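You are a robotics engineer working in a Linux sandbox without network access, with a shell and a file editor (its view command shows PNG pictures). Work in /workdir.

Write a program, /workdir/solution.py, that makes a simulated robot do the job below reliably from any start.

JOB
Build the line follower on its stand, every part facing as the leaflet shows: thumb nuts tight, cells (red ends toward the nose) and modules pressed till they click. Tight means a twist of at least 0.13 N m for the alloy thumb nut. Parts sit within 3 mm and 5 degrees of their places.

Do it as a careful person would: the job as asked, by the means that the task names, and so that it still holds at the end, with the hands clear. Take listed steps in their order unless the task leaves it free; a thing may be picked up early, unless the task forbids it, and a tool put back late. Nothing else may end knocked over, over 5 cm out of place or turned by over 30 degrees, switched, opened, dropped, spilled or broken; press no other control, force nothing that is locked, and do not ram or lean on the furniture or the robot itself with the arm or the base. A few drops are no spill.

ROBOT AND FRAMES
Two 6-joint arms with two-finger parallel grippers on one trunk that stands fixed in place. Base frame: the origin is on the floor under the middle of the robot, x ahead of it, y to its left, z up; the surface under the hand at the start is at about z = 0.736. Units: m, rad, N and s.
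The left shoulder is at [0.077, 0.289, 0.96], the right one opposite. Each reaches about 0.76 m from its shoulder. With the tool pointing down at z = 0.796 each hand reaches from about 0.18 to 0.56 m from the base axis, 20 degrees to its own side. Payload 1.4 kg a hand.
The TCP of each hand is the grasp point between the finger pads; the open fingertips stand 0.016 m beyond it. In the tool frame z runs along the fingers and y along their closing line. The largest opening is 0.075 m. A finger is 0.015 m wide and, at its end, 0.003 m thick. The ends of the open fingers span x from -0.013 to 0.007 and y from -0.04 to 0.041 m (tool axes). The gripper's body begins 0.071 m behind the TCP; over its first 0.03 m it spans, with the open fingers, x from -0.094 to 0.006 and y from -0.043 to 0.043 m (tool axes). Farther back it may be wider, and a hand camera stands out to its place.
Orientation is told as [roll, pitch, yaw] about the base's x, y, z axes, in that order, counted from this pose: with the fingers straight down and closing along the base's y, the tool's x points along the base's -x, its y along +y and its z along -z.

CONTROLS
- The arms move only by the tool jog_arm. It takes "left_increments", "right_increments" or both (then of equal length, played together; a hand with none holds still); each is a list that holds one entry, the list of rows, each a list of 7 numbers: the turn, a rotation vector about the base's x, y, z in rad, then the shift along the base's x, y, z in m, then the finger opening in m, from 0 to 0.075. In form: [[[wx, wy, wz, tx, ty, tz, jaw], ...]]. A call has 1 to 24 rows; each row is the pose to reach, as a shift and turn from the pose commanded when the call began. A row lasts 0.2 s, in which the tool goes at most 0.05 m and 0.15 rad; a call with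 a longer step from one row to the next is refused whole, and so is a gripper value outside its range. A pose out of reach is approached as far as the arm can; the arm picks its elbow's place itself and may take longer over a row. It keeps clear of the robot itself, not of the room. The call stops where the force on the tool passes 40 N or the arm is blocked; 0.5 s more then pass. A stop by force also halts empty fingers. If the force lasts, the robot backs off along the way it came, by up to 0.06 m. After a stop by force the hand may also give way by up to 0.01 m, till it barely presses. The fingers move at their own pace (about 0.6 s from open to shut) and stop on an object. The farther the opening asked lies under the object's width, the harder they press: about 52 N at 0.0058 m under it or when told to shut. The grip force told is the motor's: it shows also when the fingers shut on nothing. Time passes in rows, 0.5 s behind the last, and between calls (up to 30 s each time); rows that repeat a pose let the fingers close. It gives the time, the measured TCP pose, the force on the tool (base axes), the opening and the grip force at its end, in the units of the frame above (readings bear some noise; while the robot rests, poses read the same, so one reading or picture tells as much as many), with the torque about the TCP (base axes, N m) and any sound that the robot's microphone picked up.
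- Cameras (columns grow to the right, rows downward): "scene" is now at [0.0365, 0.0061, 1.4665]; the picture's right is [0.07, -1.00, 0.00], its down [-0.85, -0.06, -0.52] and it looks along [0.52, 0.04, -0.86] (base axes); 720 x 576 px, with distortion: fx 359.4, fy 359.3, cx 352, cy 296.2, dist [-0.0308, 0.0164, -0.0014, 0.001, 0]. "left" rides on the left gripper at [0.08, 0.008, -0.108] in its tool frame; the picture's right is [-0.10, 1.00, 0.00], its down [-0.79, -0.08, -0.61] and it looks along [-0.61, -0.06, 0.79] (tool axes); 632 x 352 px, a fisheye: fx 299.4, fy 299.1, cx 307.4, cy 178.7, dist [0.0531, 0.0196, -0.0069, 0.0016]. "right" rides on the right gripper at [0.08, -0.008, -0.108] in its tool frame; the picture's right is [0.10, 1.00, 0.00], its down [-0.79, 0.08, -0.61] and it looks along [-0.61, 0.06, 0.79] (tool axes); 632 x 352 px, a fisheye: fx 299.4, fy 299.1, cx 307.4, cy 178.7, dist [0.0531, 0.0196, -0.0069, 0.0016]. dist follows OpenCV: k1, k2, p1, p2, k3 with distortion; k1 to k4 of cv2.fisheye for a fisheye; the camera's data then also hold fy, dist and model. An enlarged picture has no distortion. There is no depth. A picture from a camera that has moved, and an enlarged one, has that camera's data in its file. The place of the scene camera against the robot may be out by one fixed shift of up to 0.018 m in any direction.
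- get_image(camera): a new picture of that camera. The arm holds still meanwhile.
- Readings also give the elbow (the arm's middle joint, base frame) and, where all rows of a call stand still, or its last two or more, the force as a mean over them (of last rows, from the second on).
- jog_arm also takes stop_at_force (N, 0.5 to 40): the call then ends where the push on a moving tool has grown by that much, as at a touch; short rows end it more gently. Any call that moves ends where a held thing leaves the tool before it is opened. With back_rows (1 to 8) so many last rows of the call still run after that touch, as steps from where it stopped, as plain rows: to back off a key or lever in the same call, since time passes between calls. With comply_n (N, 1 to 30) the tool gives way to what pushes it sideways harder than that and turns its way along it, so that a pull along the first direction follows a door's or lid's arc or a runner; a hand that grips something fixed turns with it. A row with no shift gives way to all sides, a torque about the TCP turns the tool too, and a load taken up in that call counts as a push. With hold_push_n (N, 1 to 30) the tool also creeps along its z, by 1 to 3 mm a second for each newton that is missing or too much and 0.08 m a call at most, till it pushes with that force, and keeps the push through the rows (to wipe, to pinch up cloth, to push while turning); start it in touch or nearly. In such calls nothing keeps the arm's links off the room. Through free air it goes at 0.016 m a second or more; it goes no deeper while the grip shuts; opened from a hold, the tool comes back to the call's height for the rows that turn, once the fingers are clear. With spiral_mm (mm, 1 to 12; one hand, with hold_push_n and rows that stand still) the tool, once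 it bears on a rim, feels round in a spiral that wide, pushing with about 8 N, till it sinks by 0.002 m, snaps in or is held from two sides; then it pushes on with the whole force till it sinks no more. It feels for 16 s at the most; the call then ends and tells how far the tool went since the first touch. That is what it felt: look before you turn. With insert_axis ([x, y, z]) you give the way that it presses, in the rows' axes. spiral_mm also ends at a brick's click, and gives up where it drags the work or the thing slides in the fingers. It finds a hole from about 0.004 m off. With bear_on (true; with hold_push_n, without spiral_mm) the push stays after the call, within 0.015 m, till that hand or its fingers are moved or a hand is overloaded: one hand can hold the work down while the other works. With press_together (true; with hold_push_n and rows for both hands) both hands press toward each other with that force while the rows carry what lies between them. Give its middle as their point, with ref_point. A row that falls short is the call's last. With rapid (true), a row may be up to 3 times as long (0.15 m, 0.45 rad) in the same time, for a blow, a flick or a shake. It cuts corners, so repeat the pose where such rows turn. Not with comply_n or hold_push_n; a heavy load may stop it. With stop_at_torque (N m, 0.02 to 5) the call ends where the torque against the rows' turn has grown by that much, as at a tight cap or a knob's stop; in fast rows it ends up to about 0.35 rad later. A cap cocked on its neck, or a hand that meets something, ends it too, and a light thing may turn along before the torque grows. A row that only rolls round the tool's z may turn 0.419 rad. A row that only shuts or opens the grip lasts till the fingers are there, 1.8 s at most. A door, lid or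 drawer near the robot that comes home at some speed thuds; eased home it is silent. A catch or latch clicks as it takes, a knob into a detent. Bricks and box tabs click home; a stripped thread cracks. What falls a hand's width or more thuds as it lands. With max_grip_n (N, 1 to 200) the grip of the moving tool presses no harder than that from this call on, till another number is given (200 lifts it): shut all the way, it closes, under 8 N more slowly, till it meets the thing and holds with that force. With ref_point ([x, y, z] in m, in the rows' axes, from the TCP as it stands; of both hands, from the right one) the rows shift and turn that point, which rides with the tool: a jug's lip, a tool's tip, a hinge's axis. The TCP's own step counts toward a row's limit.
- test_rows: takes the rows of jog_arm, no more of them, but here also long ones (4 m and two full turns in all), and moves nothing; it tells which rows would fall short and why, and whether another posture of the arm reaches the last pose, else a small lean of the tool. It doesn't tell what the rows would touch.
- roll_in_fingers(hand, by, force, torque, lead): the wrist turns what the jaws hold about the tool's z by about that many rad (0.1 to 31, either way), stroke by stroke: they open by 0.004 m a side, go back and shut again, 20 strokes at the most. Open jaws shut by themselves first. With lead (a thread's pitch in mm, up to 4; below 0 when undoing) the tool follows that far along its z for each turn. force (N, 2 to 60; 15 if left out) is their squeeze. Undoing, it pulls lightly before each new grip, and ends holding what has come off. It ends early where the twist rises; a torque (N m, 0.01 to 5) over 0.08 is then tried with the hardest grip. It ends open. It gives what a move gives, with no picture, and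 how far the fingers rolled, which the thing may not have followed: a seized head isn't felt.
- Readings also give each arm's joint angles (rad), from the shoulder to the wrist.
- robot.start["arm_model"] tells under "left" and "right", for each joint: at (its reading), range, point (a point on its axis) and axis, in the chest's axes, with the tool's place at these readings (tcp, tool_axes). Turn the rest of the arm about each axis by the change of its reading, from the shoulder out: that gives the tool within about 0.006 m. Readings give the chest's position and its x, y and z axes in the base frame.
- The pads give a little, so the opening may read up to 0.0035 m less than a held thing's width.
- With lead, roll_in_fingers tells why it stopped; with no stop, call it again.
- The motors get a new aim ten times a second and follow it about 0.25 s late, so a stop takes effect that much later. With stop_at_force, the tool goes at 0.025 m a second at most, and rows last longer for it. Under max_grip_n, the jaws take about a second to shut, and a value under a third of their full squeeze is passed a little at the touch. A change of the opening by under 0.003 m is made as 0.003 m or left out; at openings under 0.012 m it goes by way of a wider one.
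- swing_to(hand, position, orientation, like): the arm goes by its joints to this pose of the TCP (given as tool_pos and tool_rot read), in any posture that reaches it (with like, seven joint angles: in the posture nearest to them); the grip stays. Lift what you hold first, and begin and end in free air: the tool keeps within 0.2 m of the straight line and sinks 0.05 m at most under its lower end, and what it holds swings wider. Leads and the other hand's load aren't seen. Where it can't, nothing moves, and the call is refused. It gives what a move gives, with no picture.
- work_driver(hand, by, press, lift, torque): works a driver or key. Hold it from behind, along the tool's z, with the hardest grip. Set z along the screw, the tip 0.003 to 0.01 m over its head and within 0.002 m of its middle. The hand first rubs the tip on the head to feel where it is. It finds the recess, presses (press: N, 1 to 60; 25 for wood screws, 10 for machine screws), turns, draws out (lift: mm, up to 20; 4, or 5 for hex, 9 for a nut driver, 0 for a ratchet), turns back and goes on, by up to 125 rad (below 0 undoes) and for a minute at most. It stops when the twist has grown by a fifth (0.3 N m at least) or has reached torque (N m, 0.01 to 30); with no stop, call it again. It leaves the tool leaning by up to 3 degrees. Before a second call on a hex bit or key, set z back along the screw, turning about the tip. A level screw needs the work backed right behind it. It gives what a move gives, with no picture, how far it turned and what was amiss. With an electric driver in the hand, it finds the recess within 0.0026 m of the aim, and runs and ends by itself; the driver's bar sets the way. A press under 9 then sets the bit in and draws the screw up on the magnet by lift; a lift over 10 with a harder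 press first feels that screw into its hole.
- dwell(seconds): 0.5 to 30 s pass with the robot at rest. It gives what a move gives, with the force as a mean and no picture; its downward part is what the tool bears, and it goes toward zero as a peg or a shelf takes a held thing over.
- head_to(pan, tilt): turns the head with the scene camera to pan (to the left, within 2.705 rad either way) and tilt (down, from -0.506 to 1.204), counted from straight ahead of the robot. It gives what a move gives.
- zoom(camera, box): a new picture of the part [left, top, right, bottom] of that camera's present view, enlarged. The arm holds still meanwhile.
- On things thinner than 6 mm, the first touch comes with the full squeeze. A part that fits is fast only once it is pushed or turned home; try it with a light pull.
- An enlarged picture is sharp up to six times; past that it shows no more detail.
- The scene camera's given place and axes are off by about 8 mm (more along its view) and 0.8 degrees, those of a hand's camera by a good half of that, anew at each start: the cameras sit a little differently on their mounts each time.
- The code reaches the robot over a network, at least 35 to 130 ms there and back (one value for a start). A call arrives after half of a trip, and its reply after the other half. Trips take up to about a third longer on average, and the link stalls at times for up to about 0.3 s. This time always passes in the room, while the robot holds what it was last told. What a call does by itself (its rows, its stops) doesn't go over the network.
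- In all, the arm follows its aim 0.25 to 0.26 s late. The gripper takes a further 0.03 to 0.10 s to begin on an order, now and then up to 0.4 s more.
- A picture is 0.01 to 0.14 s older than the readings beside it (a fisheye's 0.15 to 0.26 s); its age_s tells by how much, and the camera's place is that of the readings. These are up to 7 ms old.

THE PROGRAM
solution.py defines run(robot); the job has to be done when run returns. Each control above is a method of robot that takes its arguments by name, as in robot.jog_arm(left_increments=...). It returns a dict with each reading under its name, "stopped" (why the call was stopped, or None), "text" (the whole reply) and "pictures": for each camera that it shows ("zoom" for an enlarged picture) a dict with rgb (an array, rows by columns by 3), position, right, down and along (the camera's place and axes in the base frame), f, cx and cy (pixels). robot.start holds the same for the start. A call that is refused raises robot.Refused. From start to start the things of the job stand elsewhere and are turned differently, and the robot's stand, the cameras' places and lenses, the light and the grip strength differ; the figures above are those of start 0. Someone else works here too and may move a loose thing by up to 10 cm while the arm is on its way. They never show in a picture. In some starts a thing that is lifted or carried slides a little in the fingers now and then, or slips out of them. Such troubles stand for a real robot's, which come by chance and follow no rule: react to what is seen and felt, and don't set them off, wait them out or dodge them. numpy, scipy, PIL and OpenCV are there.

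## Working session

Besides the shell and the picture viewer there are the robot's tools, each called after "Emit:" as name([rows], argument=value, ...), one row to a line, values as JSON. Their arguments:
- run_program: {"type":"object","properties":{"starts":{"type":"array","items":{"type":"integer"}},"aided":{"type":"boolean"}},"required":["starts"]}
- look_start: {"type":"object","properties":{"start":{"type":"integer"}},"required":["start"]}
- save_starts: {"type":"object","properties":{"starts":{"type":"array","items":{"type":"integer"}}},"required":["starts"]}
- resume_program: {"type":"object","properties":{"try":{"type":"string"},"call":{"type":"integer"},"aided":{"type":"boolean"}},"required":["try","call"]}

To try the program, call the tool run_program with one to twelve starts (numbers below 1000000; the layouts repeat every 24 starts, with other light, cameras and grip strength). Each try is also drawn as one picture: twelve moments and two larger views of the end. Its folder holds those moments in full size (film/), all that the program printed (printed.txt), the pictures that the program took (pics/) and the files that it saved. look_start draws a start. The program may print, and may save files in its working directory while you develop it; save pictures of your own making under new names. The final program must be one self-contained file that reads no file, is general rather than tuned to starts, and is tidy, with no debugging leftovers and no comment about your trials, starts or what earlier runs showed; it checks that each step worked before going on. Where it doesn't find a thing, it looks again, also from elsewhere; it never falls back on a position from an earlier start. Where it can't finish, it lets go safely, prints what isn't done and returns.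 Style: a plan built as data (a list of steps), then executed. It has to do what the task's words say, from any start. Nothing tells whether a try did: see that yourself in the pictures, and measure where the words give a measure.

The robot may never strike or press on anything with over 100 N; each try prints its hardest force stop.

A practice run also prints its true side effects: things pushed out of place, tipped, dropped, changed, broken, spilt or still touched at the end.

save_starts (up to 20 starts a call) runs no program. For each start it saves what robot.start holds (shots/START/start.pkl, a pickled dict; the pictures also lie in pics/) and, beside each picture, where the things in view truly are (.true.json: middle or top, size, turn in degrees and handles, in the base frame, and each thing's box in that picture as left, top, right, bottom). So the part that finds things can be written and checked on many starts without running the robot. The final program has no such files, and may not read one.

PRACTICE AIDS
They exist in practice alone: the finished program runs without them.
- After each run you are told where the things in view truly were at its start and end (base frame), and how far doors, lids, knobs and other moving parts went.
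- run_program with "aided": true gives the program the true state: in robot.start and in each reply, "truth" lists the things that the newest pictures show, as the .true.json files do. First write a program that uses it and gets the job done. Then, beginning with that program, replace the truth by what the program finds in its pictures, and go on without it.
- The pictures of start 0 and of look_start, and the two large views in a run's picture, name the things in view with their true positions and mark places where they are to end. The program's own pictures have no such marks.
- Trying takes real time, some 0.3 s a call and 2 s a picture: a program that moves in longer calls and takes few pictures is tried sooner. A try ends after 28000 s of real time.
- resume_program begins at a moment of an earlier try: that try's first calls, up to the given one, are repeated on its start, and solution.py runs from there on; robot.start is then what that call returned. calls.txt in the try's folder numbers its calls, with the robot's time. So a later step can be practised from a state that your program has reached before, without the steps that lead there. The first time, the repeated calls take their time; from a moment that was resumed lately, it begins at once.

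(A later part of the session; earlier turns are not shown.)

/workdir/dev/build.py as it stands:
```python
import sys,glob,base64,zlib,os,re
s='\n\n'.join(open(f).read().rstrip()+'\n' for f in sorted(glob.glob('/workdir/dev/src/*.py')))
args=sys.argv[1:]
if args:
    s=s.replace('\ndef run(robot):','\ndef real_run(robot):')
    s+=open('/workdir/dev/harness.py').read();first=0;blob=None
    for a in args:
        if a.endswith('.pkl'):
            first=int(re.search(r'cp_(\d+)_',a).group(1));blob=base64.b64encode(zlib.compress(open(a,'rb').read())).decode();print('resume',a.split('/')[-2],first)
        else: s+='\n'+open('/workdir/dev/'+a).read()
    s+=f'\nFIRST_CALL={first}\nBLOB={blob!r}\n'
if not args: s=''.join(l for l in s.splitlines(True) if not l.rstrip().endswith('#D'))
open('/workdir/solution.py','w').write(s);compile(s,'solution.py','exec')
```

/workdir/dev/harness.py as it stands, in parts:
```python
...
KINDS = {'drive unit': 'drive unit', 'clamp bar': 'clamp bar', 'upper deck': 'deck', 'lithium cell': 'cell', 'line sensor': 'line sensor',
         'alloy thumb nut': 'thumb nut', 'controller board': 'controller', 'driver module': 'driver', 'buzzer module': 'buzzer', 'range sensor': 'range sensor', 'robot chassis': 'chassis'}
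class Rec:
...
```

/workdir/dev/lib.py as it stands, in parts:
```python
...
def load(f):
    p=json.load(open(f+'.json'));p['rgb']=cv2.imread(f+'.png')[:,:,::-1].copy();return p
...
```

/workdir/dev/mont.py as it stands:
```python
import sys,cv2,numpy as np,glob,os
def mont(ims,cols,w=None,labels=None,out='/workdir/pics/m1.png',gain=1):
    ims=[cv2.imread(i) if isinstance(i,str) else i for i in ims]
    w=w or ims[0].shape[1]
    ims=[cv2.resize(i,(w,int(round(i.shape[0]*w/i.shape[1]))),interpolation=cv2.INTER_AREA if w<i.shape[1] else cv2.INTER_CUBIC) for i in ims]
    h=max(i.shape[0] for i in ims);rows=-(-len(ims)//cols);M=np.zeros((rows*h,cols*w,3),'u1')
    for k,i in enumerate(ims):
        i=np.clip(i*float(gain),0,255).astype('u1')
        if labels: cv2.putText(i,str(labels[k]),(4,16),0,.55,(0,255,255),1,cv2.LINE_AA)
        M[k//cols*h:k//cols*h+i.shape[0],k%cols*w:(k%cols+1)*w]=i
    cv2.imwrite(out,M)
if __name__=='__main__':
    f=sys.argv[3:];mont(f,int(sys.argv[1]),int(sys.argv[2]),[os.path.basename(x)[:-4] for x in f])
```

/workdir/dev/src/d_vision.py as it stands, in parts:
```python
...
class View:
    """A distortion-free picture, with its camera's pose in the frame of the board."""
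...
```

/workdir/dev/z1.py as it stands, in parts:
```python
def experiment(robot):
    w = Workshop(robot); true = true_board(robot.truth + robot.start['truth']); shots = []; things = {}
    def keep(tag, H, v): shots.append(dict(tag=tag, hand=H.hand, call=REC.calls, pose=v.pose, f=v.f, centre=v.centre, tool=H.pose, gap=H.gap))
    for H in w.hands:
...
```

Emit:
run_program(starts=[8,15], aided=true)

```text
start 8: the program ran to its end; ended at 40 s after 43 calls; force stops 0; side effects: none; picture: runs/018_start8/film.png
truly, at the start (base frame, m): drive unit middle [0.507, 0.421, 0.777], turned -84.0 degrees; drive unit middle [0.517, 0.321, 0.777], turned -84.0 degrees; clamp bar middle [0.461, 0.493, 0.76], turned -84.0 degrees; upper deck middle [0.615, -0.159, 0.761], turned -84.0 degrees; lithium cell middle [0.426, 0.56, 0.742], turned -106.0 degrees; line sensor middle [0.491, -0.077, 0.752], turned 140.0 degrees; lithium cell middle [0.43, 0.304, 0.754], turned -84.0 degrees; line sensor middle [0.674, -0.166, 0.752], turned -123.0 degrees; alloy thumb nut middle [0.61, 0.192, 0.751], turned -132.0 degrees; alloy thumb nut middle [0.422, 0.131, 0.751], turned 170.0 degrees; alloy thumb nut middle [0.431, -0.101, 0.751], turned -157.0 degrees; controller board middle [0.674, -0.346, 0.739], turned 136.0 degrees; driver module middle [0.518, -0.36, 0.739], turned -53.0 degrees; buzzer module middle [0.369, 0.043, 0.742], turned 178.0 degrees; range sensor middle [0.397, -0.228, 0.741], turned 162.0 degrees
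truly, at the end (base frame, m): drive unit middle [0.507, 0.421, 0.777], turned -84.0 degrees; drive unit middle [0.517, 0.321, 0.777], turned -84.0 degrees; clamp bar middle [0.461, 0.493, 0.76], turned -84.0 degrees; upper deck middle [0.615, -0.159, 0.761], turned -84.0 degrees; lithium cell middle [0.426, 0.56, 0.742], turned -106.0 degrees; line sensor middle [0.491, -0.077, 0.752], turned 140.0 degrees; lithium cell middle [0.43, 0.304, 0.754], turned -84.0 degrees; line sensor middle [0.674, -0.166, 0.752], turned -123.0 degrees; alloy thumb nut middle [0.61, 0.192, 0.751], turned -132.0 degrees; alloy thumb nut middle [0.422, 0.131, 0.751], turned 170.0 degrees; alloy thumb nut middle [0.431, -0.101, 0.751], turned -157.0 degrees; controller board middle [0.674, -0.346, 0.739], turned 136.0 degrees; driver module middle [0.518, -0.36, 0.739], turned -53.0 degrees; buzzer module middle [0.369, 0.043, 0.742], turned 178.0 degrees; range sensor middle [0.397, -0.228, 0.741], turned 162.0 degrees; robot chassis middle [0.522, 0.104, 0.782], turned -84.0 degrees
calls 43 sim 39 real 48

start 15: the program ran to its end; ended at 21 s after 17 calls; force stops 0; side effects: none; picture: runs/018_start15/film.png
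truly, at the start (base frame, m): drive unit middle [0.491, 0.499, 0.782], turned -78.0 degrees; drive unit middle [0.511, 0.401, 0.782], turned -78.0 degrees; clamp bar middle [0.439, 0.567, 0.765], turned -79.0 degrees; upper deck middle [0.654, -0.068, 0.766], turned -79.0 degrees; lithium cell middle [0.357, 0.483, 0.759], turned -9.0 degrees; line sensor middle [0.535, 0.001, 0.757], turned -174.0 degrees; lithium cell middle [0.426, 0.376, 0.759], turned -79.0 degrees; line sensor middle [0.482, -0.147, 0.757], turned -15.0 degrees; alloy thumb nut middle [0.635, 0.154, 0.756], turned -15.0 degrees; alloy thumb nut middle [0.374, -0.043, 0.744], turned -6.0 degrees; alloy thumb nut middle [0.496, -0.276, 0.746], turned -7.0 degrees; controller board middle [0.632, -0.287, 0.745], turned -133.0 degrees; driver module middle [0.697, -0.238, 0.747], turned 9.0 degrees; buzzer module middle [0.743, -0.08, 0.759], turned -48.0 degrees; range sensor middle [0.431, -0.01, 0.751], turned -170.0 degrees; robot chassis middle [0.537, 0.185, 0.787], turned -79.0 degrees
truly, at the end (base frame, m): drive unit middle [0.491, 0.499, 0.782], turned -78.0 degrees; drive unit middle [0.511, 0.401, 0.782], turned -78.0 degrees; clamp bar middle [0.439, 0.567, 0.765], turned -79.0 degrees; upper deck middle [0.654, -0.068, 0.766], turned -79.0 degrees; lithium cell middle [0.357, 0.483, 0.759], turned -9.0 degrees; line sensor middle [0.535, 0.001, 0.757], turned -174.0 degrees; lithium cell middle [0.426, 0.376, 0.759], turned -79.0 degrees; line sensor middle [0.482, -0.147, 0.757], turned -15.0 degrees; alloy thumb nut middle [0.635, 0.154, 0.756], turned -15.0 degrees; alloy thumb nut middle [0.374, -0.043, 0.744], turned -6.0 degrees; alloy thumb nut middle [0.496, -0.276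, 0.746], turned -7.0 degrees; controller board middle [0.632, -0.287, 0.745], turned -133.0 degrees; driver module middle [0.697, -0.238, 0.747], turned 9.0 degrees; buzzer module middle [0.743, -0.08, 0.759], turned -48.0 degrees; range sensor middle [0.431, -0.01, 0.751], turned -170.0 degrees; robot board middle [0.65, 0.207, 0.758], turned -79.0 degrees
Traceback (most recent call last):
  File "solution.py", line 1320, in run
    try: experiment(REC)
         ~~~~~~~~~~^^^^^
  File "solution.py", line 1337, in experiment
    c = apply(inverse(true), np.array(t['centre'])); k = KINDS[t['name']]
                                                         ~~~~~^^^^^^^^^^^
KeyError: 'robot board'

calls 17 sim 20 real 24
```

```bash
cd /workdir; ls runs | tail -3; dev/L 018_start8 200
```

```text
017_start1
018_start15
018_start8
[1 0s] board 0.74 [0. 0. -0.01 -6.04 -23.02 5.5]
[8 10s] travel right 6 to [401.87 -329.32 339.7] miss [0.4 -0.12 0.33 0.03 -1.12 2.41] None
[9 12s] travel left 9 to [-165.98 -110.1 165.77] miss [0.02 0.09 -0.46 -1.59 -0.4 1.49] None
[10 12s] orient 0.76 789.74 [1.23 -2.57 -2.56 22.35 -7.53 5.18] cam [-171.92 -179.29 290.77]
[14 16s] travel left 10 to [-214.07 58.56 159.29] miss [0.76 -0.06 -0.23 -1.24 2.5 2.2] None
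[15 16s] orient 0.79 865.25 [-0.18 -0.09 0.07 -4.1 -6.15 -0.67] cam [-175.9 30.75 288.56]
[18 20s] travel left 7 to [-443.26 32.78 164.18] miss [1.15 0.73 0.33 -7.06 3.58 3.38] None
[19 20s] orient 0.52 363.6 [0. -0.59 0.02 1.95 -1.13 -0.68] cam [-384.92 35.3 289.81]
[21 23s] travel left 7 to [-449.03 -148.79 163.74] miss [-0.13 -0.22 -0.16 -1.57 -0.27 0.77] None
[22 23s] orient 0.51 253.71 [0.28 -0.18 0.08 1.19 0.19 1.22] cam [-401.2 -110.18 289.3]
[24 27s] travel left 12 to [-276.28 -268.33 340.59] miss [-0.01 0.09 0.26 -0.56 -0.09 0.91] None
[25 30s] travel right 12 to [113.66 -161.63 180.16] miss [0.26 0.55 -0.12 -0.04 -0.31 0.34] None
[26 30s] orient 0.75 582.77 [-2.58 -2.73 -0.01 32.96 -4.93 3.75] cam [213.59 -171.19 294.23]
[31 33s] travel right 7 to [106.21 2.06 168.5] miss [0.63 0.9 -0.15 -2.13 2.09 3.76] None
[32 33s] orient 0.76 846.93 [-0.31 0.08 0.3 -1.25 -2.57 -1.81] cam [128.16 34.3 289.39]
[35 36s] travel right 8 to [330.3 34.39 164.55] miss [0.61 0.08 -0.33 1.42 4.26 -0.19] None
[36 36s] orient 0.6 197.3 [-0.03 0.23 -0.05 1.1 0.05 -0.87] cam [368.47 52.38 286.05]
[40 39s] travel right 6 to [352.11 -127.66 177.9] miss [-0.18 -0.05 0.14 -2.42 0.01 1.23] None
[41 39s] orient 0.61 205.64 [0.26 -0.1 -0.05 -0.85 1.6 0.67] cam [416.7 -114.18 289.1]
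```

```bash
cd /workdir/dev; sed -i "s/'robot chassis': 'chassis'}/'robot chassis': 'chassis', 'robot board': 'chassis'}/" harness.py; python3 - <<'E'
import pickle,glob
from mont import mont
d=pickle.load(open('../runs/018_start8/survey.pkl','rb'))
mont([f"../runs/018_start8/pics/{s['call']:03d}_zoom.png" for s in d['shots'] if s['tag']=='wide'],4,400,gain=1.3)
E
```

```text
[ WARN:0@0.009] global loadsave.cpp:275 findDecoder imread_('../runs/018_start8/pics/010_zoom.png'): can't open/read file: check file path/integrity
[ WARN:0@0.068] global loadsave.cpp:275 findDecoder imread_('../runs/018_start8/pics/036_zoom.png'): can't open/read file: check file path/integrity
Traceback (most recent call last):
  File "<stdin>", line 4, in <module>
  File "/workdir/dev/mont.py", line 5, in mont
    ims=[cv2.resize(i,(w,int(round(i.shape[0]*w/i.shape[1]))),interpolation=cv2.INTER_AREA if w<i.shape[1] else cv2.INTER_CUBIC) for i in ims]
                                   ^^^^^^^
AttributeError: 'NoneType' object has no attribute 'shape'
```

View /workdir/pics/m1.png

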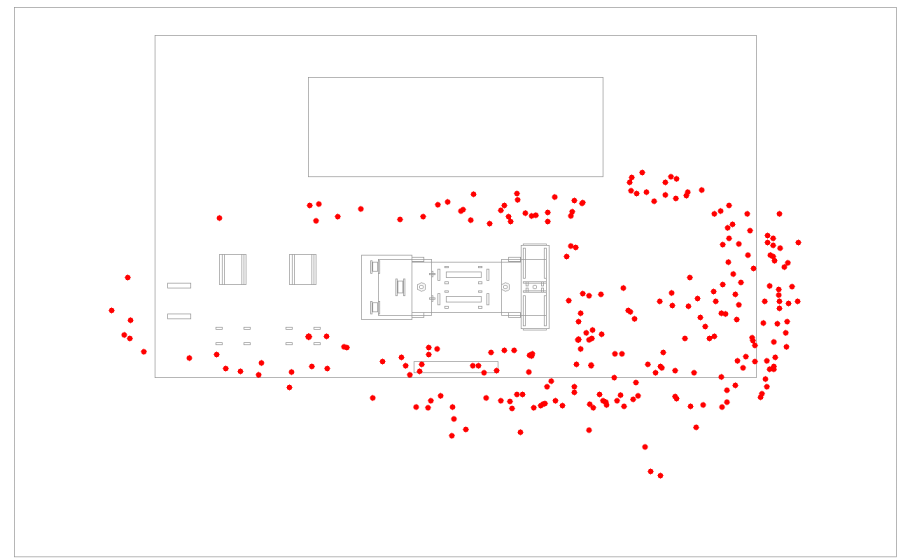

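```bash
cd /workdir/dev; sed -i "s/tool=H.pose, gap=H.gap))/tool=H.pose, gap=H.gap, png=cv2.imencode('.png', v.rgb)[1]))/" z1.py; python3 build.py z1.py
```

```text
(no output)
```

Emit:
run_program(starts=[4,5,7,8,9,10,13,15,16,19,23,12], aided=true)

```text
start 4: the program ran to its end; ended at 7 s after 7 calls; force stops 0; side effects: none; picture: runs/019_start4/film.png
truly, at the start (base frame, m): drive unit middle [0.498, 0.417, 0.792], turned -83.0 degrees; drive unit middle [0.51, 0.317, 0.792], turned -83.0 degrees; clamp bar middle [0.452, 0.489, 0.775], turned -83.0 degrees; upper deck middle [0.613, -0.162, 0.776], turned -83.0 degrees; lithium cell middle [0.395, 0.561, 0.757], turned 138.0 degrees; line sensor middle [0.43, 0.038, 0.767], turned -167.0 degrees; lithium cell middle [0.423, 0.299, 0.769], turned -83.0 degrees; line sensor middle [0.376, -0.014, 0.755], turned -110.0 degrees; alloy thumb nut middle [0.643, -0.054, 0.766], turned 178.0 degrees; alloy thumb nut middle [0.54, -0.364, 0.754], turned -123.0 degrees; alloy thumb nut middle [0.502, -0.262, 0.766], turned 56.0 degrees; controller board middle [0.415, -0.303, 0.755], turned 0.0 degrees; driver module middle [0.631, -0.281, 0.769], turned -55.0 degrees; buzzer module middle [0.459, -0.313, 0.769], turned 0.0 degrees; range sensor middle [0.387, -0.254, 0.756], turned -99.0 degrees; robot chassis middle [0.517, 0.1, 0.797], turned -83.0 degrees
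truly, at the end (base frame, m): drive unit middle [0.498, 0.417, 0.792], turned -83.0 degrees; drive unit middle [0.51, 0.317, 0.792], turned -83.0 degrees; clamp bar middle [0.452, 0.489, 0.775], turned -83.0 degrees; upper deck middle [0.613, -0.162, 0.776], turned -83.0 degrees; lithium cell middle [0.395, 0.561, 0.757], turned 138.0 degrees; line sensor middle [0.43, 0.038, 0.767], turned -167.0 degrees; lithium cell middle [0.423, 0.299, 0.769], turned -83.0 degrees; line sensor middle [0.376, -0.014, 0.755], turned -110.0 degrees; alloy thumb nut middle [0.643, -0.054, 0.766], turned 178.0 degrees; alloy thumb nut middle [0.54, -0.364, 0.754], turned -123.0 degrees; alloy thumb nut middle [0.502, -0.262, 0.766], turned 56.0 degrees; controller board middle [0.415, -0.303, 0.755], turned 0.0 degrees; driver module middle [0.631, -0.281, 0.769], turned -55.0 degrees; buzzer module middle [0.459, -0.313, 0.769], turned 0.0 degrees; range sensor middle [0.387, -0.254, 0.756], turned -99.0 degrees; robot chassis middle [0.517, 0.1, 0.797], turned -83.0 degrees
Traceback (most recent call last):
  File "solution.py", line 1320, in run
    try: experiment(REC)
         ~~~~~~~~~~^^^^^
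  File "solution.py", line 1329, in experiment
    H.learn_mount(); H.jaw = 0.02
    ~~~~~~~~~~~~~^^
  File "solution.py", line 990, in learn_mount
    raise Trouble(f"the {self.hand} camera does not show its fingers")
<run_path>.Trouble: the right camera does not show its fingers

calls 7 sim 7 real 15

start 5: the program ran to its end; ended at 40 s after 39 calls; force stops 0; side effects: none; picture: runs/019_start5/film.png
truly, at the start (base frame, m): drive unit middle [0.511, 0.385, 0.788], turned -87.0 degrees; drive unit middle [0.516, 0.285, 0.788], turned -87.0 degrees; clamp bar middle [0.47, 0.46, 0.771], turned -87.0 degrees; upper deck middle [0.586, -0.201, 0.773], turned -87.0 degrees; lithium cell middle [0.374, 0.367, 0.765], turned 135.0 degrees; line sensor middle [0.643, -0.069, 0.763], turned -170.0 degrees; lithium cell middle [0.607, 0.117, 0.765], turned 60.0 degrees; line sensor middle [0.45, -0.265, 0.763], turned 32.0 degrees; alloy thumb nut middle [0.636, -0.109, 0.762], turned -32.0 degrees; alloy thumb nut middle [0.366, -0.11, 0.75], turned 22.0 degrees; alloy thumb nut middle [0.526, -0.395, 0.75], turned 18.0 degrees; controller board middle [0.502, -0.226, 0.763], turned -167.0 degrees; driver module middle [0.587, -0.312, 0.765], turned -141.0 degrees; buzzer module middle [0.324, -0.287, 0.752], turned 39.0 degrees; range sensor middle [0.422, -0.366, 0.764], turned -97.0 degrees
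truly, at the end (base frame, m): drive unit middle [0.511, 0.385, 0.788], turned -87.0 degrees; clamp bar middle [0.47, 0.46, 0.771], turned -87.0 degrees; upper deck middle [0.586, -0.201, 0.773], turned -87.0 degrees; lithium cell middle [0.374, 0.367, 0.765], turned 135.0 degrees; line sensor middle [0.643, -0.069, 0.763], turned -170.0 degrees; lithium cell middle [0.607, 0.117, 0.765], turned 60.0 degrees; line sensor middle [0.45, -0.265, 0.763], turned 32.0 degrees; alloy thumb nut middle [0.636, -0.109, 0.762], turned -32.0 degrees; alloy thumb nut middle [0.366, -0.11, 0.75], turned 22.0 degrees; alloy thumb nut middle [0.526, -0.395, 0.75], turned 18.0 degrees; controller board middle [0.502, -0.226, 0.763], turned -167.0 degrees; driver module middle [0.587, -0.312, 0.765], turned -141.0 degrees; buzzer module middle [0.324, -0.287, 0.752], turned 39.0 degrees; range sensor middle [0.422, -0.366, 0.764], turned -97.0 degrees
calls 39 sim 39 real 62

start 7: the program ran to its end; ended at 40 s after 44 calls; force stops 0; side effects: none; picture: runs/019_start7/film.png
truly, at the start (base frame, m): drive unit middle [0.455, 0.394, 0.78], turned -76.0 degrees; drive unit middle [0.478, 0.296, 0.78], turned -76.0 degrees; clamp bar middle [0.4, 0.46, 0.763], turned -77.0 degrees; upper deck middle [0.637, -0.168, 0.764], turned -77.0 degrees; lithium cell middle [0.355, 0.231, 0.757], turned 75.0 degrees; line sensor middle [0.641, 0.039, 0.755], turned -125.0 degrees; lithium cell middle [0.393, 0.268, 0.757], turned -77.0 degrees; line sensor middle [0.334, 0.078, 0.743], turned 69.0 degrees; alloy thumb nut middle [0.549, -0.125, 0.754], turned 1.0 degrees; alloy thumb nut middle [0.598, -0.375, 0.744], turned 79.0 degrees; alloy thumb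 nut middle [0.402, -0.163, 0.742], turned 131.0 degrees; controller board middle [0.603, -0.29, 0.755], turned -7.0 degrees; driver module middle [0.511, -0.377, 0.745], turned -80.0 degrees; buzzer module middle [0.464, -0.381, 0.745], turned 148.0 degrees; range sensor middle [0.658, -0.351, 0.744], turned 62.0 degrees; robot chassis middle [0.511, 0.081, 0.785], turned -77.0 degrees
truly, at the end (base frame, m): drive unit middle [0.455, 0.394, 0.78], turned -76.0 degrees; drive unit middle [0.478, 0.296, 0.78], turned -76.0 degrees; clamp bar middle [0.4, 0.46, 0.763], turned -77.0 degrees; upper deck middle [0.637, -0.168, 0.764], turned -77.0 degrees; lithium cell middle [0.355, 0.231, 0.757], turned 75.0 degrees; line sensor middle [0.641, 0.039, 0.755], turned -125.0 degrees; lithium cell middle [0.393, 0.268, 0.757], turned -77.0 degrees; line sensor middle [0.334, 0.078, 0.743], turned 69.0 degrees; alloy thumb nut middle [0.549, -0.125, 0.754], turned 1.0 degrees; alloy thumb nut middle [0.598, -0.375, 0.744], turned 79.0 degrees; alloy thumb nut middle [0.402, -0.163, 0.742], turned 131.0 degrees; controller board middle [0.603, -0.29, 0.755], turned -7.0 degrees; driver module middle [0.511, -0.377, 0.745], turned -80.0 degrees; buzzer module middle [0.464, -0.381, 0.745], turned 148.0 degrees; range sensor middle [0.658, -0.351, 0.744], turned 62.0 degrees; robot chassis middle [0.511, 0.081, 0.785], turned -77.0 degrees
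calls 44 sim 39 real 68

start 8: the program ran to its end; ended at 41 s after 43 calls; force stops 0; side effects: none; picture: runs/019_start8/film.png
truly, at the start (base frame, m): drive unit middle [0.507, 0.421, 0.777], turned -84.0 degrees; drive unit middle [0.517, 0.321, 0.777], turned -84.0 degrees; clamp bar middle [0.461, 0.493, 0.76], turned -84.0 degrees; upper deck middle [0.615, -0.159, 0.761], turned -84.0 degrees; lithium cell middle [0.426, 0.56, 0.742], turned -106.0 degrees; line sensor middle [0.491, -0.077, 0.752], turned 140.0 degrees; lithium cell middle [0.43, 0.304, 0.754], turned -84.0 degrees; line sensor middle [0.674, -0.166, 0.752], turned -123.0 degrees; alloy thumb nut middle [0.61, 0.192, 0.751], turned -132.0 degrees; alloy thumb nut middle [0.422, 0.131, 0.751], turned 170.0 degrees; alloy thumb nut middle [0.431, -0.101, 0.751], turned -157.0 degrees; controller board middle [0.674, -0.346, 0.739], turned 136.0 degrees; driver module middle [0.518, -0.36, 0.739], turned -53.0 degrees; buzzer module middle [0.369, 0.043, 0.742], turned 178.0 degrees; range sensor middle [0.397, -0.228, 0.741], turned 162.0 degrees
truly, at the end (base frame, m): drive unit middle [0.507, 0.421, 0.777], turned -84.0 degrees; drive unit middle [0.517, 0.321, 0.777], turned -84.0 degrees; clamp bar middle [0.461, 0.493, 0.76], turned -84.0 degrees; upper deck middle [0.615, -0.159, 0.761], turned -84.0 degrees; lithium cell middle [0.426, 0.56, 0.742], turned -106.0 degrees; line sensor middle [0.491, -0.077, 0.752], turned 140.0 degrees; lithium cell middle [0.43, 0.304, 0.754], turned -84.0 degrees; line sensor middle [0.674, -0.166, 0.752], turned -123.0 degrees; alloy thumb nut middle [0.61, 0.192, 0.751], turned -132.0 degrees; alloy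 thumb nut middle [0.422, 0.131, 0.751], turned 170.0 degrees; alloy thumb nut middle [0.431, -0.101, 0.751], turned -157.0 degrees; controller board middle [0.674, -0.346, 0.739], turned 136.0 degrees; driver module middle [0.518, -0.36, 0.739], turned -53.0 degrees; buzzer module middle [0.369, 0.043, 0.742], turned 178.0 degrees; range sensor middle [0.397, -0.228, 0.741], turned 162.0 degrees; robot chassis middle [0.522, 0.104, 0.782], turned -84.0 degrees
calls 43 sim 40 real 62

start 9: the program ran to its end; ended at 42 s after 43 calls; force stops 0; side effects: none; picture: runs/019_start9/film.png
truly, at the start (base frame, m): drive unit middle [0.533, 0.276, 0.791], turned -90.0 degrees; drive unit middle [0.534, 0.176, 0.791], turned -90.0 degrees; clamp bar middle [0.495, 0.352, 0.774], turned -90.0 degrees; upper deck middle [0.584, -0.312, 0.775], turned -90.0 degrees; lithium cell middle [0.528, 0.426, 0.756], turned 21.0 degrees; line sensor middle [0.618, -0.117, 0.766], turned -115.0 degrees; lithium cell middle [0.633, 0.167, 0.768], turned -56.0 degrees; line sensor middle [0.636, -0.432, 0.766], turned -151.0 degrees; alloy thumb nut middle [0.562, -0.2, 0.765], turned 126.0 degrees; alloy thumb nut middle [0.406, -0.236, 0.765], turned -30.0 degrees; alloy thumb nut middle [0.329, -0.041, 0.753], turned 143.0 degrees; controller board middle [0.42, -0.457, 0.766], turned -178.0 degrees; driver module middle [0.396, -0.147, 0.768], turned -122.0 degrees; buzzer module middle [0.651, -0.341, 0.768], turned 133.0 degrees; range sensor middle [0.382, -0.301, 0.764], turned -180.0 degrees
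truly, at the end (base frame, m): drive unit middle [0.533, 0.276, 0.791], turned -90.0 degrees; drive unit middle [0.534, 0.176, 0.791], turned -90.0 degrees; clamp bar middle [0.495, 0.352, 0.774], turned -90.0 degrees; upper deck middle [0.584, -0.312, 0.775], turned -90.0 degrees; lithium cell middle [0.528, 0.426, 0.756], turned 21.0 degrees; line sensor middle [0.618, -0.117, 0.766], turned -115.0 degrees; lithium cell middle [0.633, 0.167, 0.768], turned -56.0 degrees; line sensor middle [0.636, -0.432, 0.766], turned -151.0 degrees; alloy thumb nut middle [0.562, -0.2, 0.765], turned 126.0 degrees; alloy thumb nut middle [0.406, -0.236, 0.765], turned -30.0 degrees; alloy thumb nut middle [0.329, -0.041, 0.753], turned 143.0 degrees; controller board middle [0.42, -0.457, 0.766], turned -178.0 degrees; driver module middle [0.396, -0.147, 0.768], turned -122.0 degrees; buzzer module middle [0.651, -0.341, 0.768], turned 133.0 degrees; range sensor middle [0.382, -0.301, 0.764], turned -180.0 degrees; robot chassis middle [0.518, -0.042, 0.796], turned -90.0 degrees
calls 43 sim 40 real 66

start 10: the program ran to its end; ended at 42 s after 42 calls; force stops 0; side effects: none; picture: runs/019_start10/film.png
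truly, at the start (base frame, m): drive unit middle [0.466, 0.317, 0.791], turned -80.0 degrees; drive unit middle [0.483, 0.219, 0.791], turned -80.0 degrees; clamp bar middle [0.415, 0.386, 0.774], turned -80.0 degrees; upper deck middle [0.614, -0.254, 0.775], turned -80.0 degrees; lithium cell middle [0.335, 0.424, 0.764], turned 118.0 degrees; line sensor middle [0.622, -0.088, 0.766], turned -166.0 degrees; lithium cell middle [0.391, 0.139, 0.768], turned -73.0 degrees; line sensor middle [0.634, -0.387, 0.766], turned -73.0 degrees; alloy thumb nut middle [0.476, -0.202, 0.765], turned 177.0 degrees; alloy thumb nut middle [0.293, -0.031, 0.753], turned 128.0 degrees; alloy thumb nut middle [0.398, -0.051, 0.765], turned -153.0 degrees; controller board middle [0.394, -0.157, 0.763], turned 102.0 degrees; driver module middle [0.389, -0.277, 0.756], turned -24.0 degrees; buzzer module middle [0.679, -0.231, 0.768], turned 148.0 degrees; range sensor middle [0.582, -0.441, 0.755], turned 101.0 degrees; robot chassis middle [0.503, 0.002, 0.796], turned -80.0 degrees
truly, at the end (base frame, m): drive unit middle [0.466, 0.317, 0.791], turned -80.0 degrees; drive unit middle [0.483, 0.219, 0.791], turned -80.0 degrees; clamp bar middle [0.415, 0.386, 0.774], turned -80.0 degrees; upper deck middle [0.614, -0.254, 0.775], turned -80.0 degrees; lithium cell middle [0.335, 0.424, 0.764], turned 118.0 degrees; line sensor middle [0.622, -0.088, 0.766], turned -166.0 degrees; lithium cell middle [0.391, 0.139, 0.768], turned -73.0 degrees; line sensor middle [0.634, -0.387, 0.766], turned -73.0 degrees; alloy thumb nut middle [0.476, -0.202, 0.765], turned 177.0 degrees; alloy thumb nut middle [0.293, -0.031, 0.753], turned 128.0 degrees; alloy thumb nut middle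 [0.398, -0.051, 0.765], turned -153.0 degrees; controller board middle [0.394, -0.157, 0.763], turned 102.0 degrees; driver module middle [0.389, -0.277, 0.756], turned -24.0 degrees; buzzer module middle [0.679, -0.231, 0.768], turned 148.0 degrees; range sensor middle [0.582, -0.441, 0.755], turned 101.0 degrees; robot chassis middle [0.503, 0.002, 0.796], turned -80.0 degrees
calls 42 sim 41 real 66

start 13: the program ran to its end; ended at 38 s after 40 calls; force stops 0; side effects: none; picture: runs/019_start13/film.png
truly, at the start (base frame, m): drive unit middle [0.625, 0.2, 0.79], turned -101.0 degrees; drive unit middle [0.605, 0.102, 0.79], turned -101.0 degrees; clamp bar middle [0.603, 0.283, 0.773], turned -101.0 degrees; upper deck middle [0.555, -0.385, 0.774], turned -101.0 degrees; lithium cell middle [0.437, -0.033, 0.767], turned -89.0 degrees; line sensor middle [0.434, -0.283, 0.765], turned 94.0 degrees; lithium cell middle [0.512, 0.088, 0.767], turned 65.0 degrees; line sensor middle [0.359, -0.152, 0.753], turned 131.0 degrees; alloy thumb nut middle [0.566, -0.287, 0.764], turned 103.0 degrees; alloy thumb nut middle [0.475, -0.408, 0.764], turned 96.0 degrees; alloy thumb nut middle [0.387, -0.556, 0.752], turned -94.0 degrees; controller board middle [0.507, -0.573, 0.752], turned -89.0 degrees; driver module middle [0.317, -0.515, 0.755], turned -116.0 degrees; buzzer module middle [0.368, -0.363, 0.767], turned 140.0 degrees; range sensor middle [0.337, -0.266, 0.754], turned 88.0 degrees; robot chassis middle [0.545, -0.107, 0.795], turned -101.0 degrees
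truly, at the end (base frame, m): drive unit middle [0.625, 0.2, 0.79], turned -101.0 degrees; drive unit middle [0.605, 0.102, 0.79], turned -101.0 degrees; clamp bar middle [0.603, 0.283, 0.773], turned -101.0 degrees; upper deck middle [0.555, -0.385, 0.774], turned -101.0 degrees; lithium cell middle [0.437, -0.033, 0.767], turned -89.0 degrees; line sensor middle [0.434, -0.283, 0.765], turned 94.0 degrees; lithium cell middle [0.512, 0.088, 0.767], turned 65.0 degrees; line sensor middle [0.359, -0.152, 0.753], turned 131.0 degrees; alloy thumb nut middle [0.566, -0.287, 0.764], turned 103.0 degrees; alloy thumb nut middle [0.475, -0.408, 0.764], turned 96.0 degrees; alloy thumb nut middle [0.387, -0.556, 0.752], turned -94.0 degrees; controller board middle [0.507, -0.573, 0.752], turned -89.0 degrees; driver module middle [0.317, -0.515, 0.755], turned -116.0 degrees; buzzer module middle [0.368, -0.363, 0.767], turned 140.0 degrees; range sensor middle [0.337, -0.266, 0.754], turned 88.0 degrees
calls 40 sim 38 real 62

start 15: the program ran to its end; ended at 42 s after 39 calls; force stops 0; side effects: none; picture: runs/019_start15/film.png
truly, at the start (base frame, m): drive unit middle [0.491, 0.499, 0.782], turned -78.0 degrees; drive unit middle [0.511, 0.401, 0.782], turned -78.0 degrees; clamp bar middle [0.439, 0.567, 0.765], turned -79.0 degrees; upper deck middle [0.654, -0.068, 0.766], turned -79.0 degrees; lithium cell middle [0.357, 0.483, 0.759], turned -9.0 degrees; line sensor middle [0.535, 0.001, 0.757], turned -174.0 degrees; lithium cell middle [0.426, 0.376, 0.759], turned -79.0 degrees; line sensor middle [0.482, -0.147, 0.757], turned -15.0 degrees; alloy thumb nut middle [0.635, 0.154, 0.756], turned -15.0 degrees; alloy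 thumb nut middle [0.374, -0.043, 0.744], turned -6.0 degrees; alloy thumb nut middle [0.496, -0.276, 0.746], turned -7.0 degrees; controller board middle [0.632, -0.287, 0.745], turned -133.0 degrees; driver module middle [0.697, -0.238, 0.747], turned 9.0 degrees; buzzer module middle [0.743, -0.08, 0.759], turned -48.0 degrees; range sensor middle [0.431, -0.01, 0.751], turned -170.0 degrees; robot chassis middle [0.537, 0.185, 0.787], turned -79.0 degrees
truly, at the end (base frame, m): drive unit middle [0.491, 0.499, 0.782], turned -78.0 degrees; drive unit middle [0.511, 0.401, 0.782], turned -78.0 degrees; clamp bar middle [0.439, 0.567, 0.765], turned -79.0 degrees; upper deck middle [0.654, -0.068, 0.766], turned -79.0 degrees; lithium cell middle [0.357, 0.483, 0.759], turned -9.0 degrees; line sensor middle [0.535, 0.001, 0.757], turned -174.0 degrees; lithium cell middle [0.426, 0.376, 0.759], turned -79.0 degrees; line sensor middle [0.482, -0.147, 0.757], turned -15.0 degrees; alloy thumb nut middle [0.635, 0.154, 0.756], turned -15.0 degrees; alloy thumb nut middle [0.374, -0.043, 0.744], turned -6.0 degrees; alloy thumb nut middle [0.496, -0.276, 0.746], turned -7.0 degrees; controller board middle [0.632, -0.287, 0.745], turned -133.0 degrees; driver module middle [0.697, -0.238, 0.747], turned 9.0 degrees; buzzer module middle [0.743, -0.08, 0.759], turned -48.0 degrees; range sensor middle [0.431, -0.01, 0.751], turned -170.0 degrees; robot chassis middle [0.537, 0.185, 0.787], turned -79.0 degrees
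calls 39 sim 42 real 63

start 16: the program ran to its end; ended at 39 s after 43 calls; force stops 0; side effects: none; picture: runs/019_start16/film.png
truly, at the start (base frame, m): drive unit middle [0.615, 0.276, 0.784], turned -102.0 degrees; drive unit middle [0.593, 0.179, 0.784], turned -102.0 degrees; clamp bar middle [0.595, 0.36, 0.766], turned -103.0 degrees; upper deck middle [0.534, -0.308, 0.768], turned -103.0 degrees; lithium cell middle [0.509, 0.324, 0.76], turned 91.0 degrees; line sensor middle [0.611, -0.15, 0.758], turned -175.0 degrees; lithium cell middle [0.505, 0.19, 0.76], turned -103.0 degrees; line sensor middle [0.378, 0.04, 0.746], turned 4.0 degrees; alloy thumb nut middle [0.476, -0.213, 0.757], turned -103.0 degrees; alloy thumb nut middle [0.448, 0.067, 0.757], turned 166.0 degrees; alloy thumb nut middle [0.408, -0.398, 0.757], turned -156.0 degrees; controller board middle [0.403, -0.503, 0.746], turned -85.0 degrees; driver module middle [0.517, -0.458, 0.76], turned -166.0 degrees; buzzer module middle [0.616, -0.364, 0.761], turned 136.0 degrees; range sensor middle [0.355, -0.291, 0.759], turned -19.0 degrees; robot chassis middle [0.529, -0.029, 0.789], turned -103.0 degrees
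truly, at the end (base frame, m): drive unit middle [0.615, 0.276, 0.784], turned -102.0 degrees; drive unit middle [0.593, 0.179, 0.784], turned -102.0 degrees; clamp bar middle [0.595, 0.36, 0.766], turned -103.0 degrees; upper deck middle [0.534, -0.308, 0.768], turned -103.0 degrees; lithium cell middle [0.509, 0.324, 0.76], turned 91.0 degrees; line sensor middle [0.611, -0.15, 0.758], turned -175.0 degrees; lithium cell middle [0.505, 0.19, 0.76], turned -103.0 degrees; line sensor middle [0.378, 0.04, 0.746], turned 4.0 degrees; alloy thumb nut middle [0.476, -0.213, 0.757], turned -103.0 degrees; alloy thumb nut middle [0.448, 0.067, 0.757], turned 166.0 degrees; alloy thumb nut middle [0.408, -0.398, 0.757], turned -156.0 degrees; controller board middle [0.403, -0.503, 0.746], turned -85.0 degrees; driver module middle [0.517, -0.458, 0.76], turned -166.0 degrees; buzzer module middle [0.616, -0.364, 0.761], turned 136.0 degrees; range sensor middle [0.355, -0.291, 0.759], turned -19.0 degrees
calls 43 sim 38 real 66

start 19: the program ran to its end; ended at 39 s after 46 calls; force stops 0; side effects: none; picture: runs/019_start19/film.png
truly, at the start (base frame, m): drive unit middle [0.461, 0.467, 0.784], turned -82.0 degrees; drive unit middle [0.475, 0.368, 0.784], turned -82.0 degrees; clamp bar middle [0.413, 0.538, 0.767], turned -82.0 degrees; upper deck middle [0.59, -0.109, 0.768], turned -82.0 degrees; lithium cell middle [0.372, 0.182, 0.761], turned -124.0 degrees; line sensor middle [0.611, 0.001, 0.759], turned -172.0 degrees; lithium cell middle [0.381, 0.295, 0.761], turned -72.0 degrees; line sensor middle [0.336, 0.063, 0.747], turned 38.0 degrees; alloy thumb nut middle [0.605, 0.05, 0.758], turned -119.0 degrees; alloy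 thumb nut middle [0.403, -0.037, 0.758], turned 5.0 degrees; alloy thumb nut middle [0.659, -0.079, 0.758], turned 143.0 degrees; controller board middle [0.674, -0.179, 0.759], turned -93.0 degrees; driver module middle [0.494, -0.203, 0.761], turned -109.0 degrees; buzzer module middle [0.417, -0.138, 0.761], turned -149.0 degrees; range sensor middle [0.596, -0.289, 0.753], turned -96.0 degrees; robot chassis middle [0.488, 0.15, 0.789], turned -82.0 degrees
truly, at the end (base frame, m): drive unit middle [0.461, 0.467, 0.784], turned -82.0 degrees; drive unit middle [0.475, 0.368, 0.784], turned -82.0 degrees; clamp bar middle [0.413, 0.538, 0.767], turned -82.0 degrees; upper deck middle [0.59, -0.109, 0.768], turned -82.0 degrees; lithium cell middle [0.372, 0.182, 0.761], turned -124.0 degrees; line sensor middle [0.611, 0.001, 0.759], turned -172.0 degrees; lithium cell middle [0.381, 0.295, 0.761], turned -72.0 degrees; line sensor middle [0.336, 0.063, 0.747], turned 38.0 degrees; alloy thumb nut middle [0.605, 0.05, 0.758], turned -119.0 degrees; alloy thumb nut middle [0.403, -0.037, 0.758], turned 5.0 degrees; alloy thumb nut middle [0.659, -0.079, 0.758], turned 143.0 degrees; controller board middle [0.674, -0.179, 0.759], turned -93.0 degrees; driver module middle [0.494, -0.203, 0.761], turned -109.0 degrees; buzzer module middle [0.417, -0.138, 0.761], turned -149.0 degrees; range sensor middle [0.596, -0.289, 0.753], turned -96.0 degrees
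calls 46 sim 38 real 63

start 23: the program ran to its end; ended at 38 s after 42 calls; force stops 0; side effects: none; picture: runs/019_start23/film.png
truly, at the start (base frame, m): drive unit middle [0.518, 0.399, 0.779], turned -89.0 degrees; drive unit middle [0.519, 0.299, 0.779], turned -89.0 degrees; clamp bar middle [0.48, 0.475, 0.761], turned -89.0 degrees; upper deck middle [0.572, -0.189, 0.763], turned -89.0 degrees; lithium cell middle [0.393, 0.357, 0.756], turned -66.0 degrees; line sensor middle [0.41, -0.03, 0.754], turned 4.0 degrees; lithium cell middle [0.613, 0.074, 0.756], turned 179.0 degrees; line sensor middle [0.397, 0.184, 0.754], turned 55.0 degrees; alloy thumb nut middle [0.418, -0.099, 0.752], turned 62.0 degrees; alloy thumb nut middle [0.438, -0.29, 0.752], turned -30.0 degrees; alloy thumb nut middle [0.385, -0.261, 0.752], turned -42.0 degrees; controller board middle [0.593, -0.307, 0.754], turned 137.0 degrees; driver module middle [0.391, -0.369, 0.744], turned 90.0 degrees; buzzer module middle [0.643, -0.191, 0.756], turned 131.0 degrees; range sensor middle [0.457, -0.36, 0.749], turned -97.0 degrees; robot chassis middle [0.504, 0.082, 0.784], turned -89.0 degrees
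truly, at the end (base frame, m): drive unit middle [0.518, 0.399, 0.779], turned -89.0 degrees; drive unit middle [0.519, 0.299, 0.779], turned -89.0 degrees; clamp bar middle [0.48, 0.475, 0.761], turned -89.0 degrees; upper deck middle [0.572, -0.189, 0.763], turned -89.0 degrees; lithium cell middle [0.393, 0.357, 0.756], turned -66.0 degrees; line sensor middle [0.41, -0.03, 0.754], turned 4.0 degrees; lithium cell middle [0.613, 0.074, 0.756], turned 179.0 degrees; line sensor middle [0.397, 0.184, 0.754], turned 55.0 degrees; alloy thumb nut middle [0.418, -0.099, 0.752], turned 62.0 degrees; alloy thumb nut middle [0.438, -0.29, 0.752], turned -30.0 degrees; alloy thumb nut middle [0.385, -0.261, 0.752], turned -42.0 degrees; controller board middle [0.593, -0.307, 0.754], turned 137.0 degrees; driver module middle [0.391, -0.369, 0.744], turned 90.0 degrees; buzzer module middle [0.643, -0.191, 0.756], turned 131.0 degrees; range sensor middle [0.457, -0.36, 0.749], turned -97.0 degrees
calls 42 sim 37 real 58

start 12: the program ran to its end; ended at 38 s after 44 calls; force stops 0; side effects: none; picture: runs/019_start12/film.png
truly, at the start (base frame, m): drive unit middle [0.47, 0.47, 0.778], turned -82.0 degrees; drive unit middle [0.484, 0.371, 0.778], turned -82.0 degrees; clamp bar middle [0.422, 0.541, 0.761], turned -82.0 degrees; upper deck middle [0.598, -0.106, 0.762], turned -82.0 degrees; lithium cell middle [0.395, 0.635, 0.743], turned 73.0 degrees; line sensor middle [0.446, -0.031, 0.753], turned -82.0 degrees; lithium cell middle [0.587, 0.363, 0.755], turned 76.0 degrees; line sensor middle [0.651, -0.199, 0.753], turned -152.0 degrees; alloy thumb nut middle [0.594, 0.145, 0.752], turned -96.0 degrees; alloy thumb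 nut middle [0.513, -0.158, 0.752], turned -167.0 degrees; alloy thumb nut middle [0.367, -0.098, 0.74], turned -113.0 degrees; controller board middle [0.412, -0.262, 0.749], turned -88.0 degrees; driver module middle [0.569, -0.238, 0.755], turned -52.0 degrees; buzzer module middle [0.556, -0.177, 0.755], turned -75.0 degrees; range sensor middle [0.483, -0.277, 0.754], turned -78.0 degrees
truly, at the end (base frame, m): drive unit middle [0.47, 0.47, 0.778], turned -82.0 degrees; drive unit middle [0.484, 0.371, 0.778], turned -82.0 degrees; clamp bar middle [0.422, 0.541, 0.761], turned -82.0 degrees; upper deck middle [0.598, -0.106, 0.762], turned -82.0 degrees; lithium cell middle [0.395, 0.635, 0.743], turned 73.0 degrees; line sensor middle [0.446, -0.031, 0.753], turned -82.0 degrees; lithium cell middle [0.587, 0.363, 0.755], turned 76.0 degrees; line sensor middle [0.651, -0.199, 0.753], turned -152.0 degrees; alloy thumb nut middle [0.594, 0.145, 0.752], turned -96.0 degrees; alloy thumb nut middle [0.513, -0.158, 0.752], turned -167.0 degrees; alloy thumb nut middle [0.367, -0.098, 0.74], turned -113.0 degrees; controller board middle [0.412, -0.262, 0.749], turned -88.0 degrees; driver module middle [0.569, -0.238, 0.755], turned -52.0 degrees; buzzer module middle [0.556, -0.177, 0.755], turned -75.0 degrees; range sensor middle [0.483, -0.277, 0.754], turned -78.0 degrees; robot chassis middle [0.496, 0.154, 0.783], turned -82.0 degrees
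calls 44 sim 37 real 60
```

```bash
cd /workdir/dev; cat > sv.py <<'E'
from lib import *
def survey(s):
    d=pickle.load(open(f'../runs/019_start{s}/survey.pkl','rb'))
    for x in d['shots']:
        x['view']=View(dict(rgb=cv2.imdecode(x['png'],1),f=x['f'],cx=x['centre'][0]+.5,cy=x['centre'][1]+.5),x['pose'])
    return d
STARTS=[5,7,8,9,10,12,13,15,16,19,23]
def bgr(v): return np.clip(v.rgb[:,:,::-1]*(125/v.level),0,255).astype('u1')
E
grep -h orient ../runs/019*/log.txt | awk '{printf "%s ", $4}'; echo; ls ../runs/019_start4/pics; python3 - <<'E'
from sv import *
d=survey(8)
mont([bgr(x['view']) for x in d['shots'] if x['tag']=='wide']+sorted(glob.glob('../runs/019_start4/pics/*zoom.png'))[-4:],4,380)
E
```

```text
0.77 0.77 0.56 0.54 0.75 0.83 0.76 0.69 0.67 0.66 0.68 0.45 0.73 0.8 0.63 0.77 0.78 0.76 0.9 0.75 0.73 0.79 0.82 0.75 0.79 0.82 0.7 0.53 0.75 0.8 0.89 0.75 0.68 0.7 0.51 0.59 0.82 0.81 0.68 0.65 0.72 0.72 0.51 0.5 0.78 0.79 0.79 0.8 0.77 0.82 0.56 0.55 0.76 0.81 0.58 0.59 0.77 0.77 0.63 0.5 0.81 0.85 0.81 0.71 0.81 0.79 0.68 0.56 0.79 0.88 0.87 0.62 0.75 0.78 0.55 0.51 0.76 0.76 0.61 0.62 0.72 0.77 0.67 0.59 0.71 0.87 0.64 0.51 
000_left.json
000_left.png
000_right.json
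000_right.png
000_scene.json
000_scene.png
001_zoom.json
001_zoom.png
002_zoom.json
002_zoom.png
004_zoom.json
004_zoom.png
006_zoom.json
006_zoom.png
008_zoom.json
008_zoom.png
```

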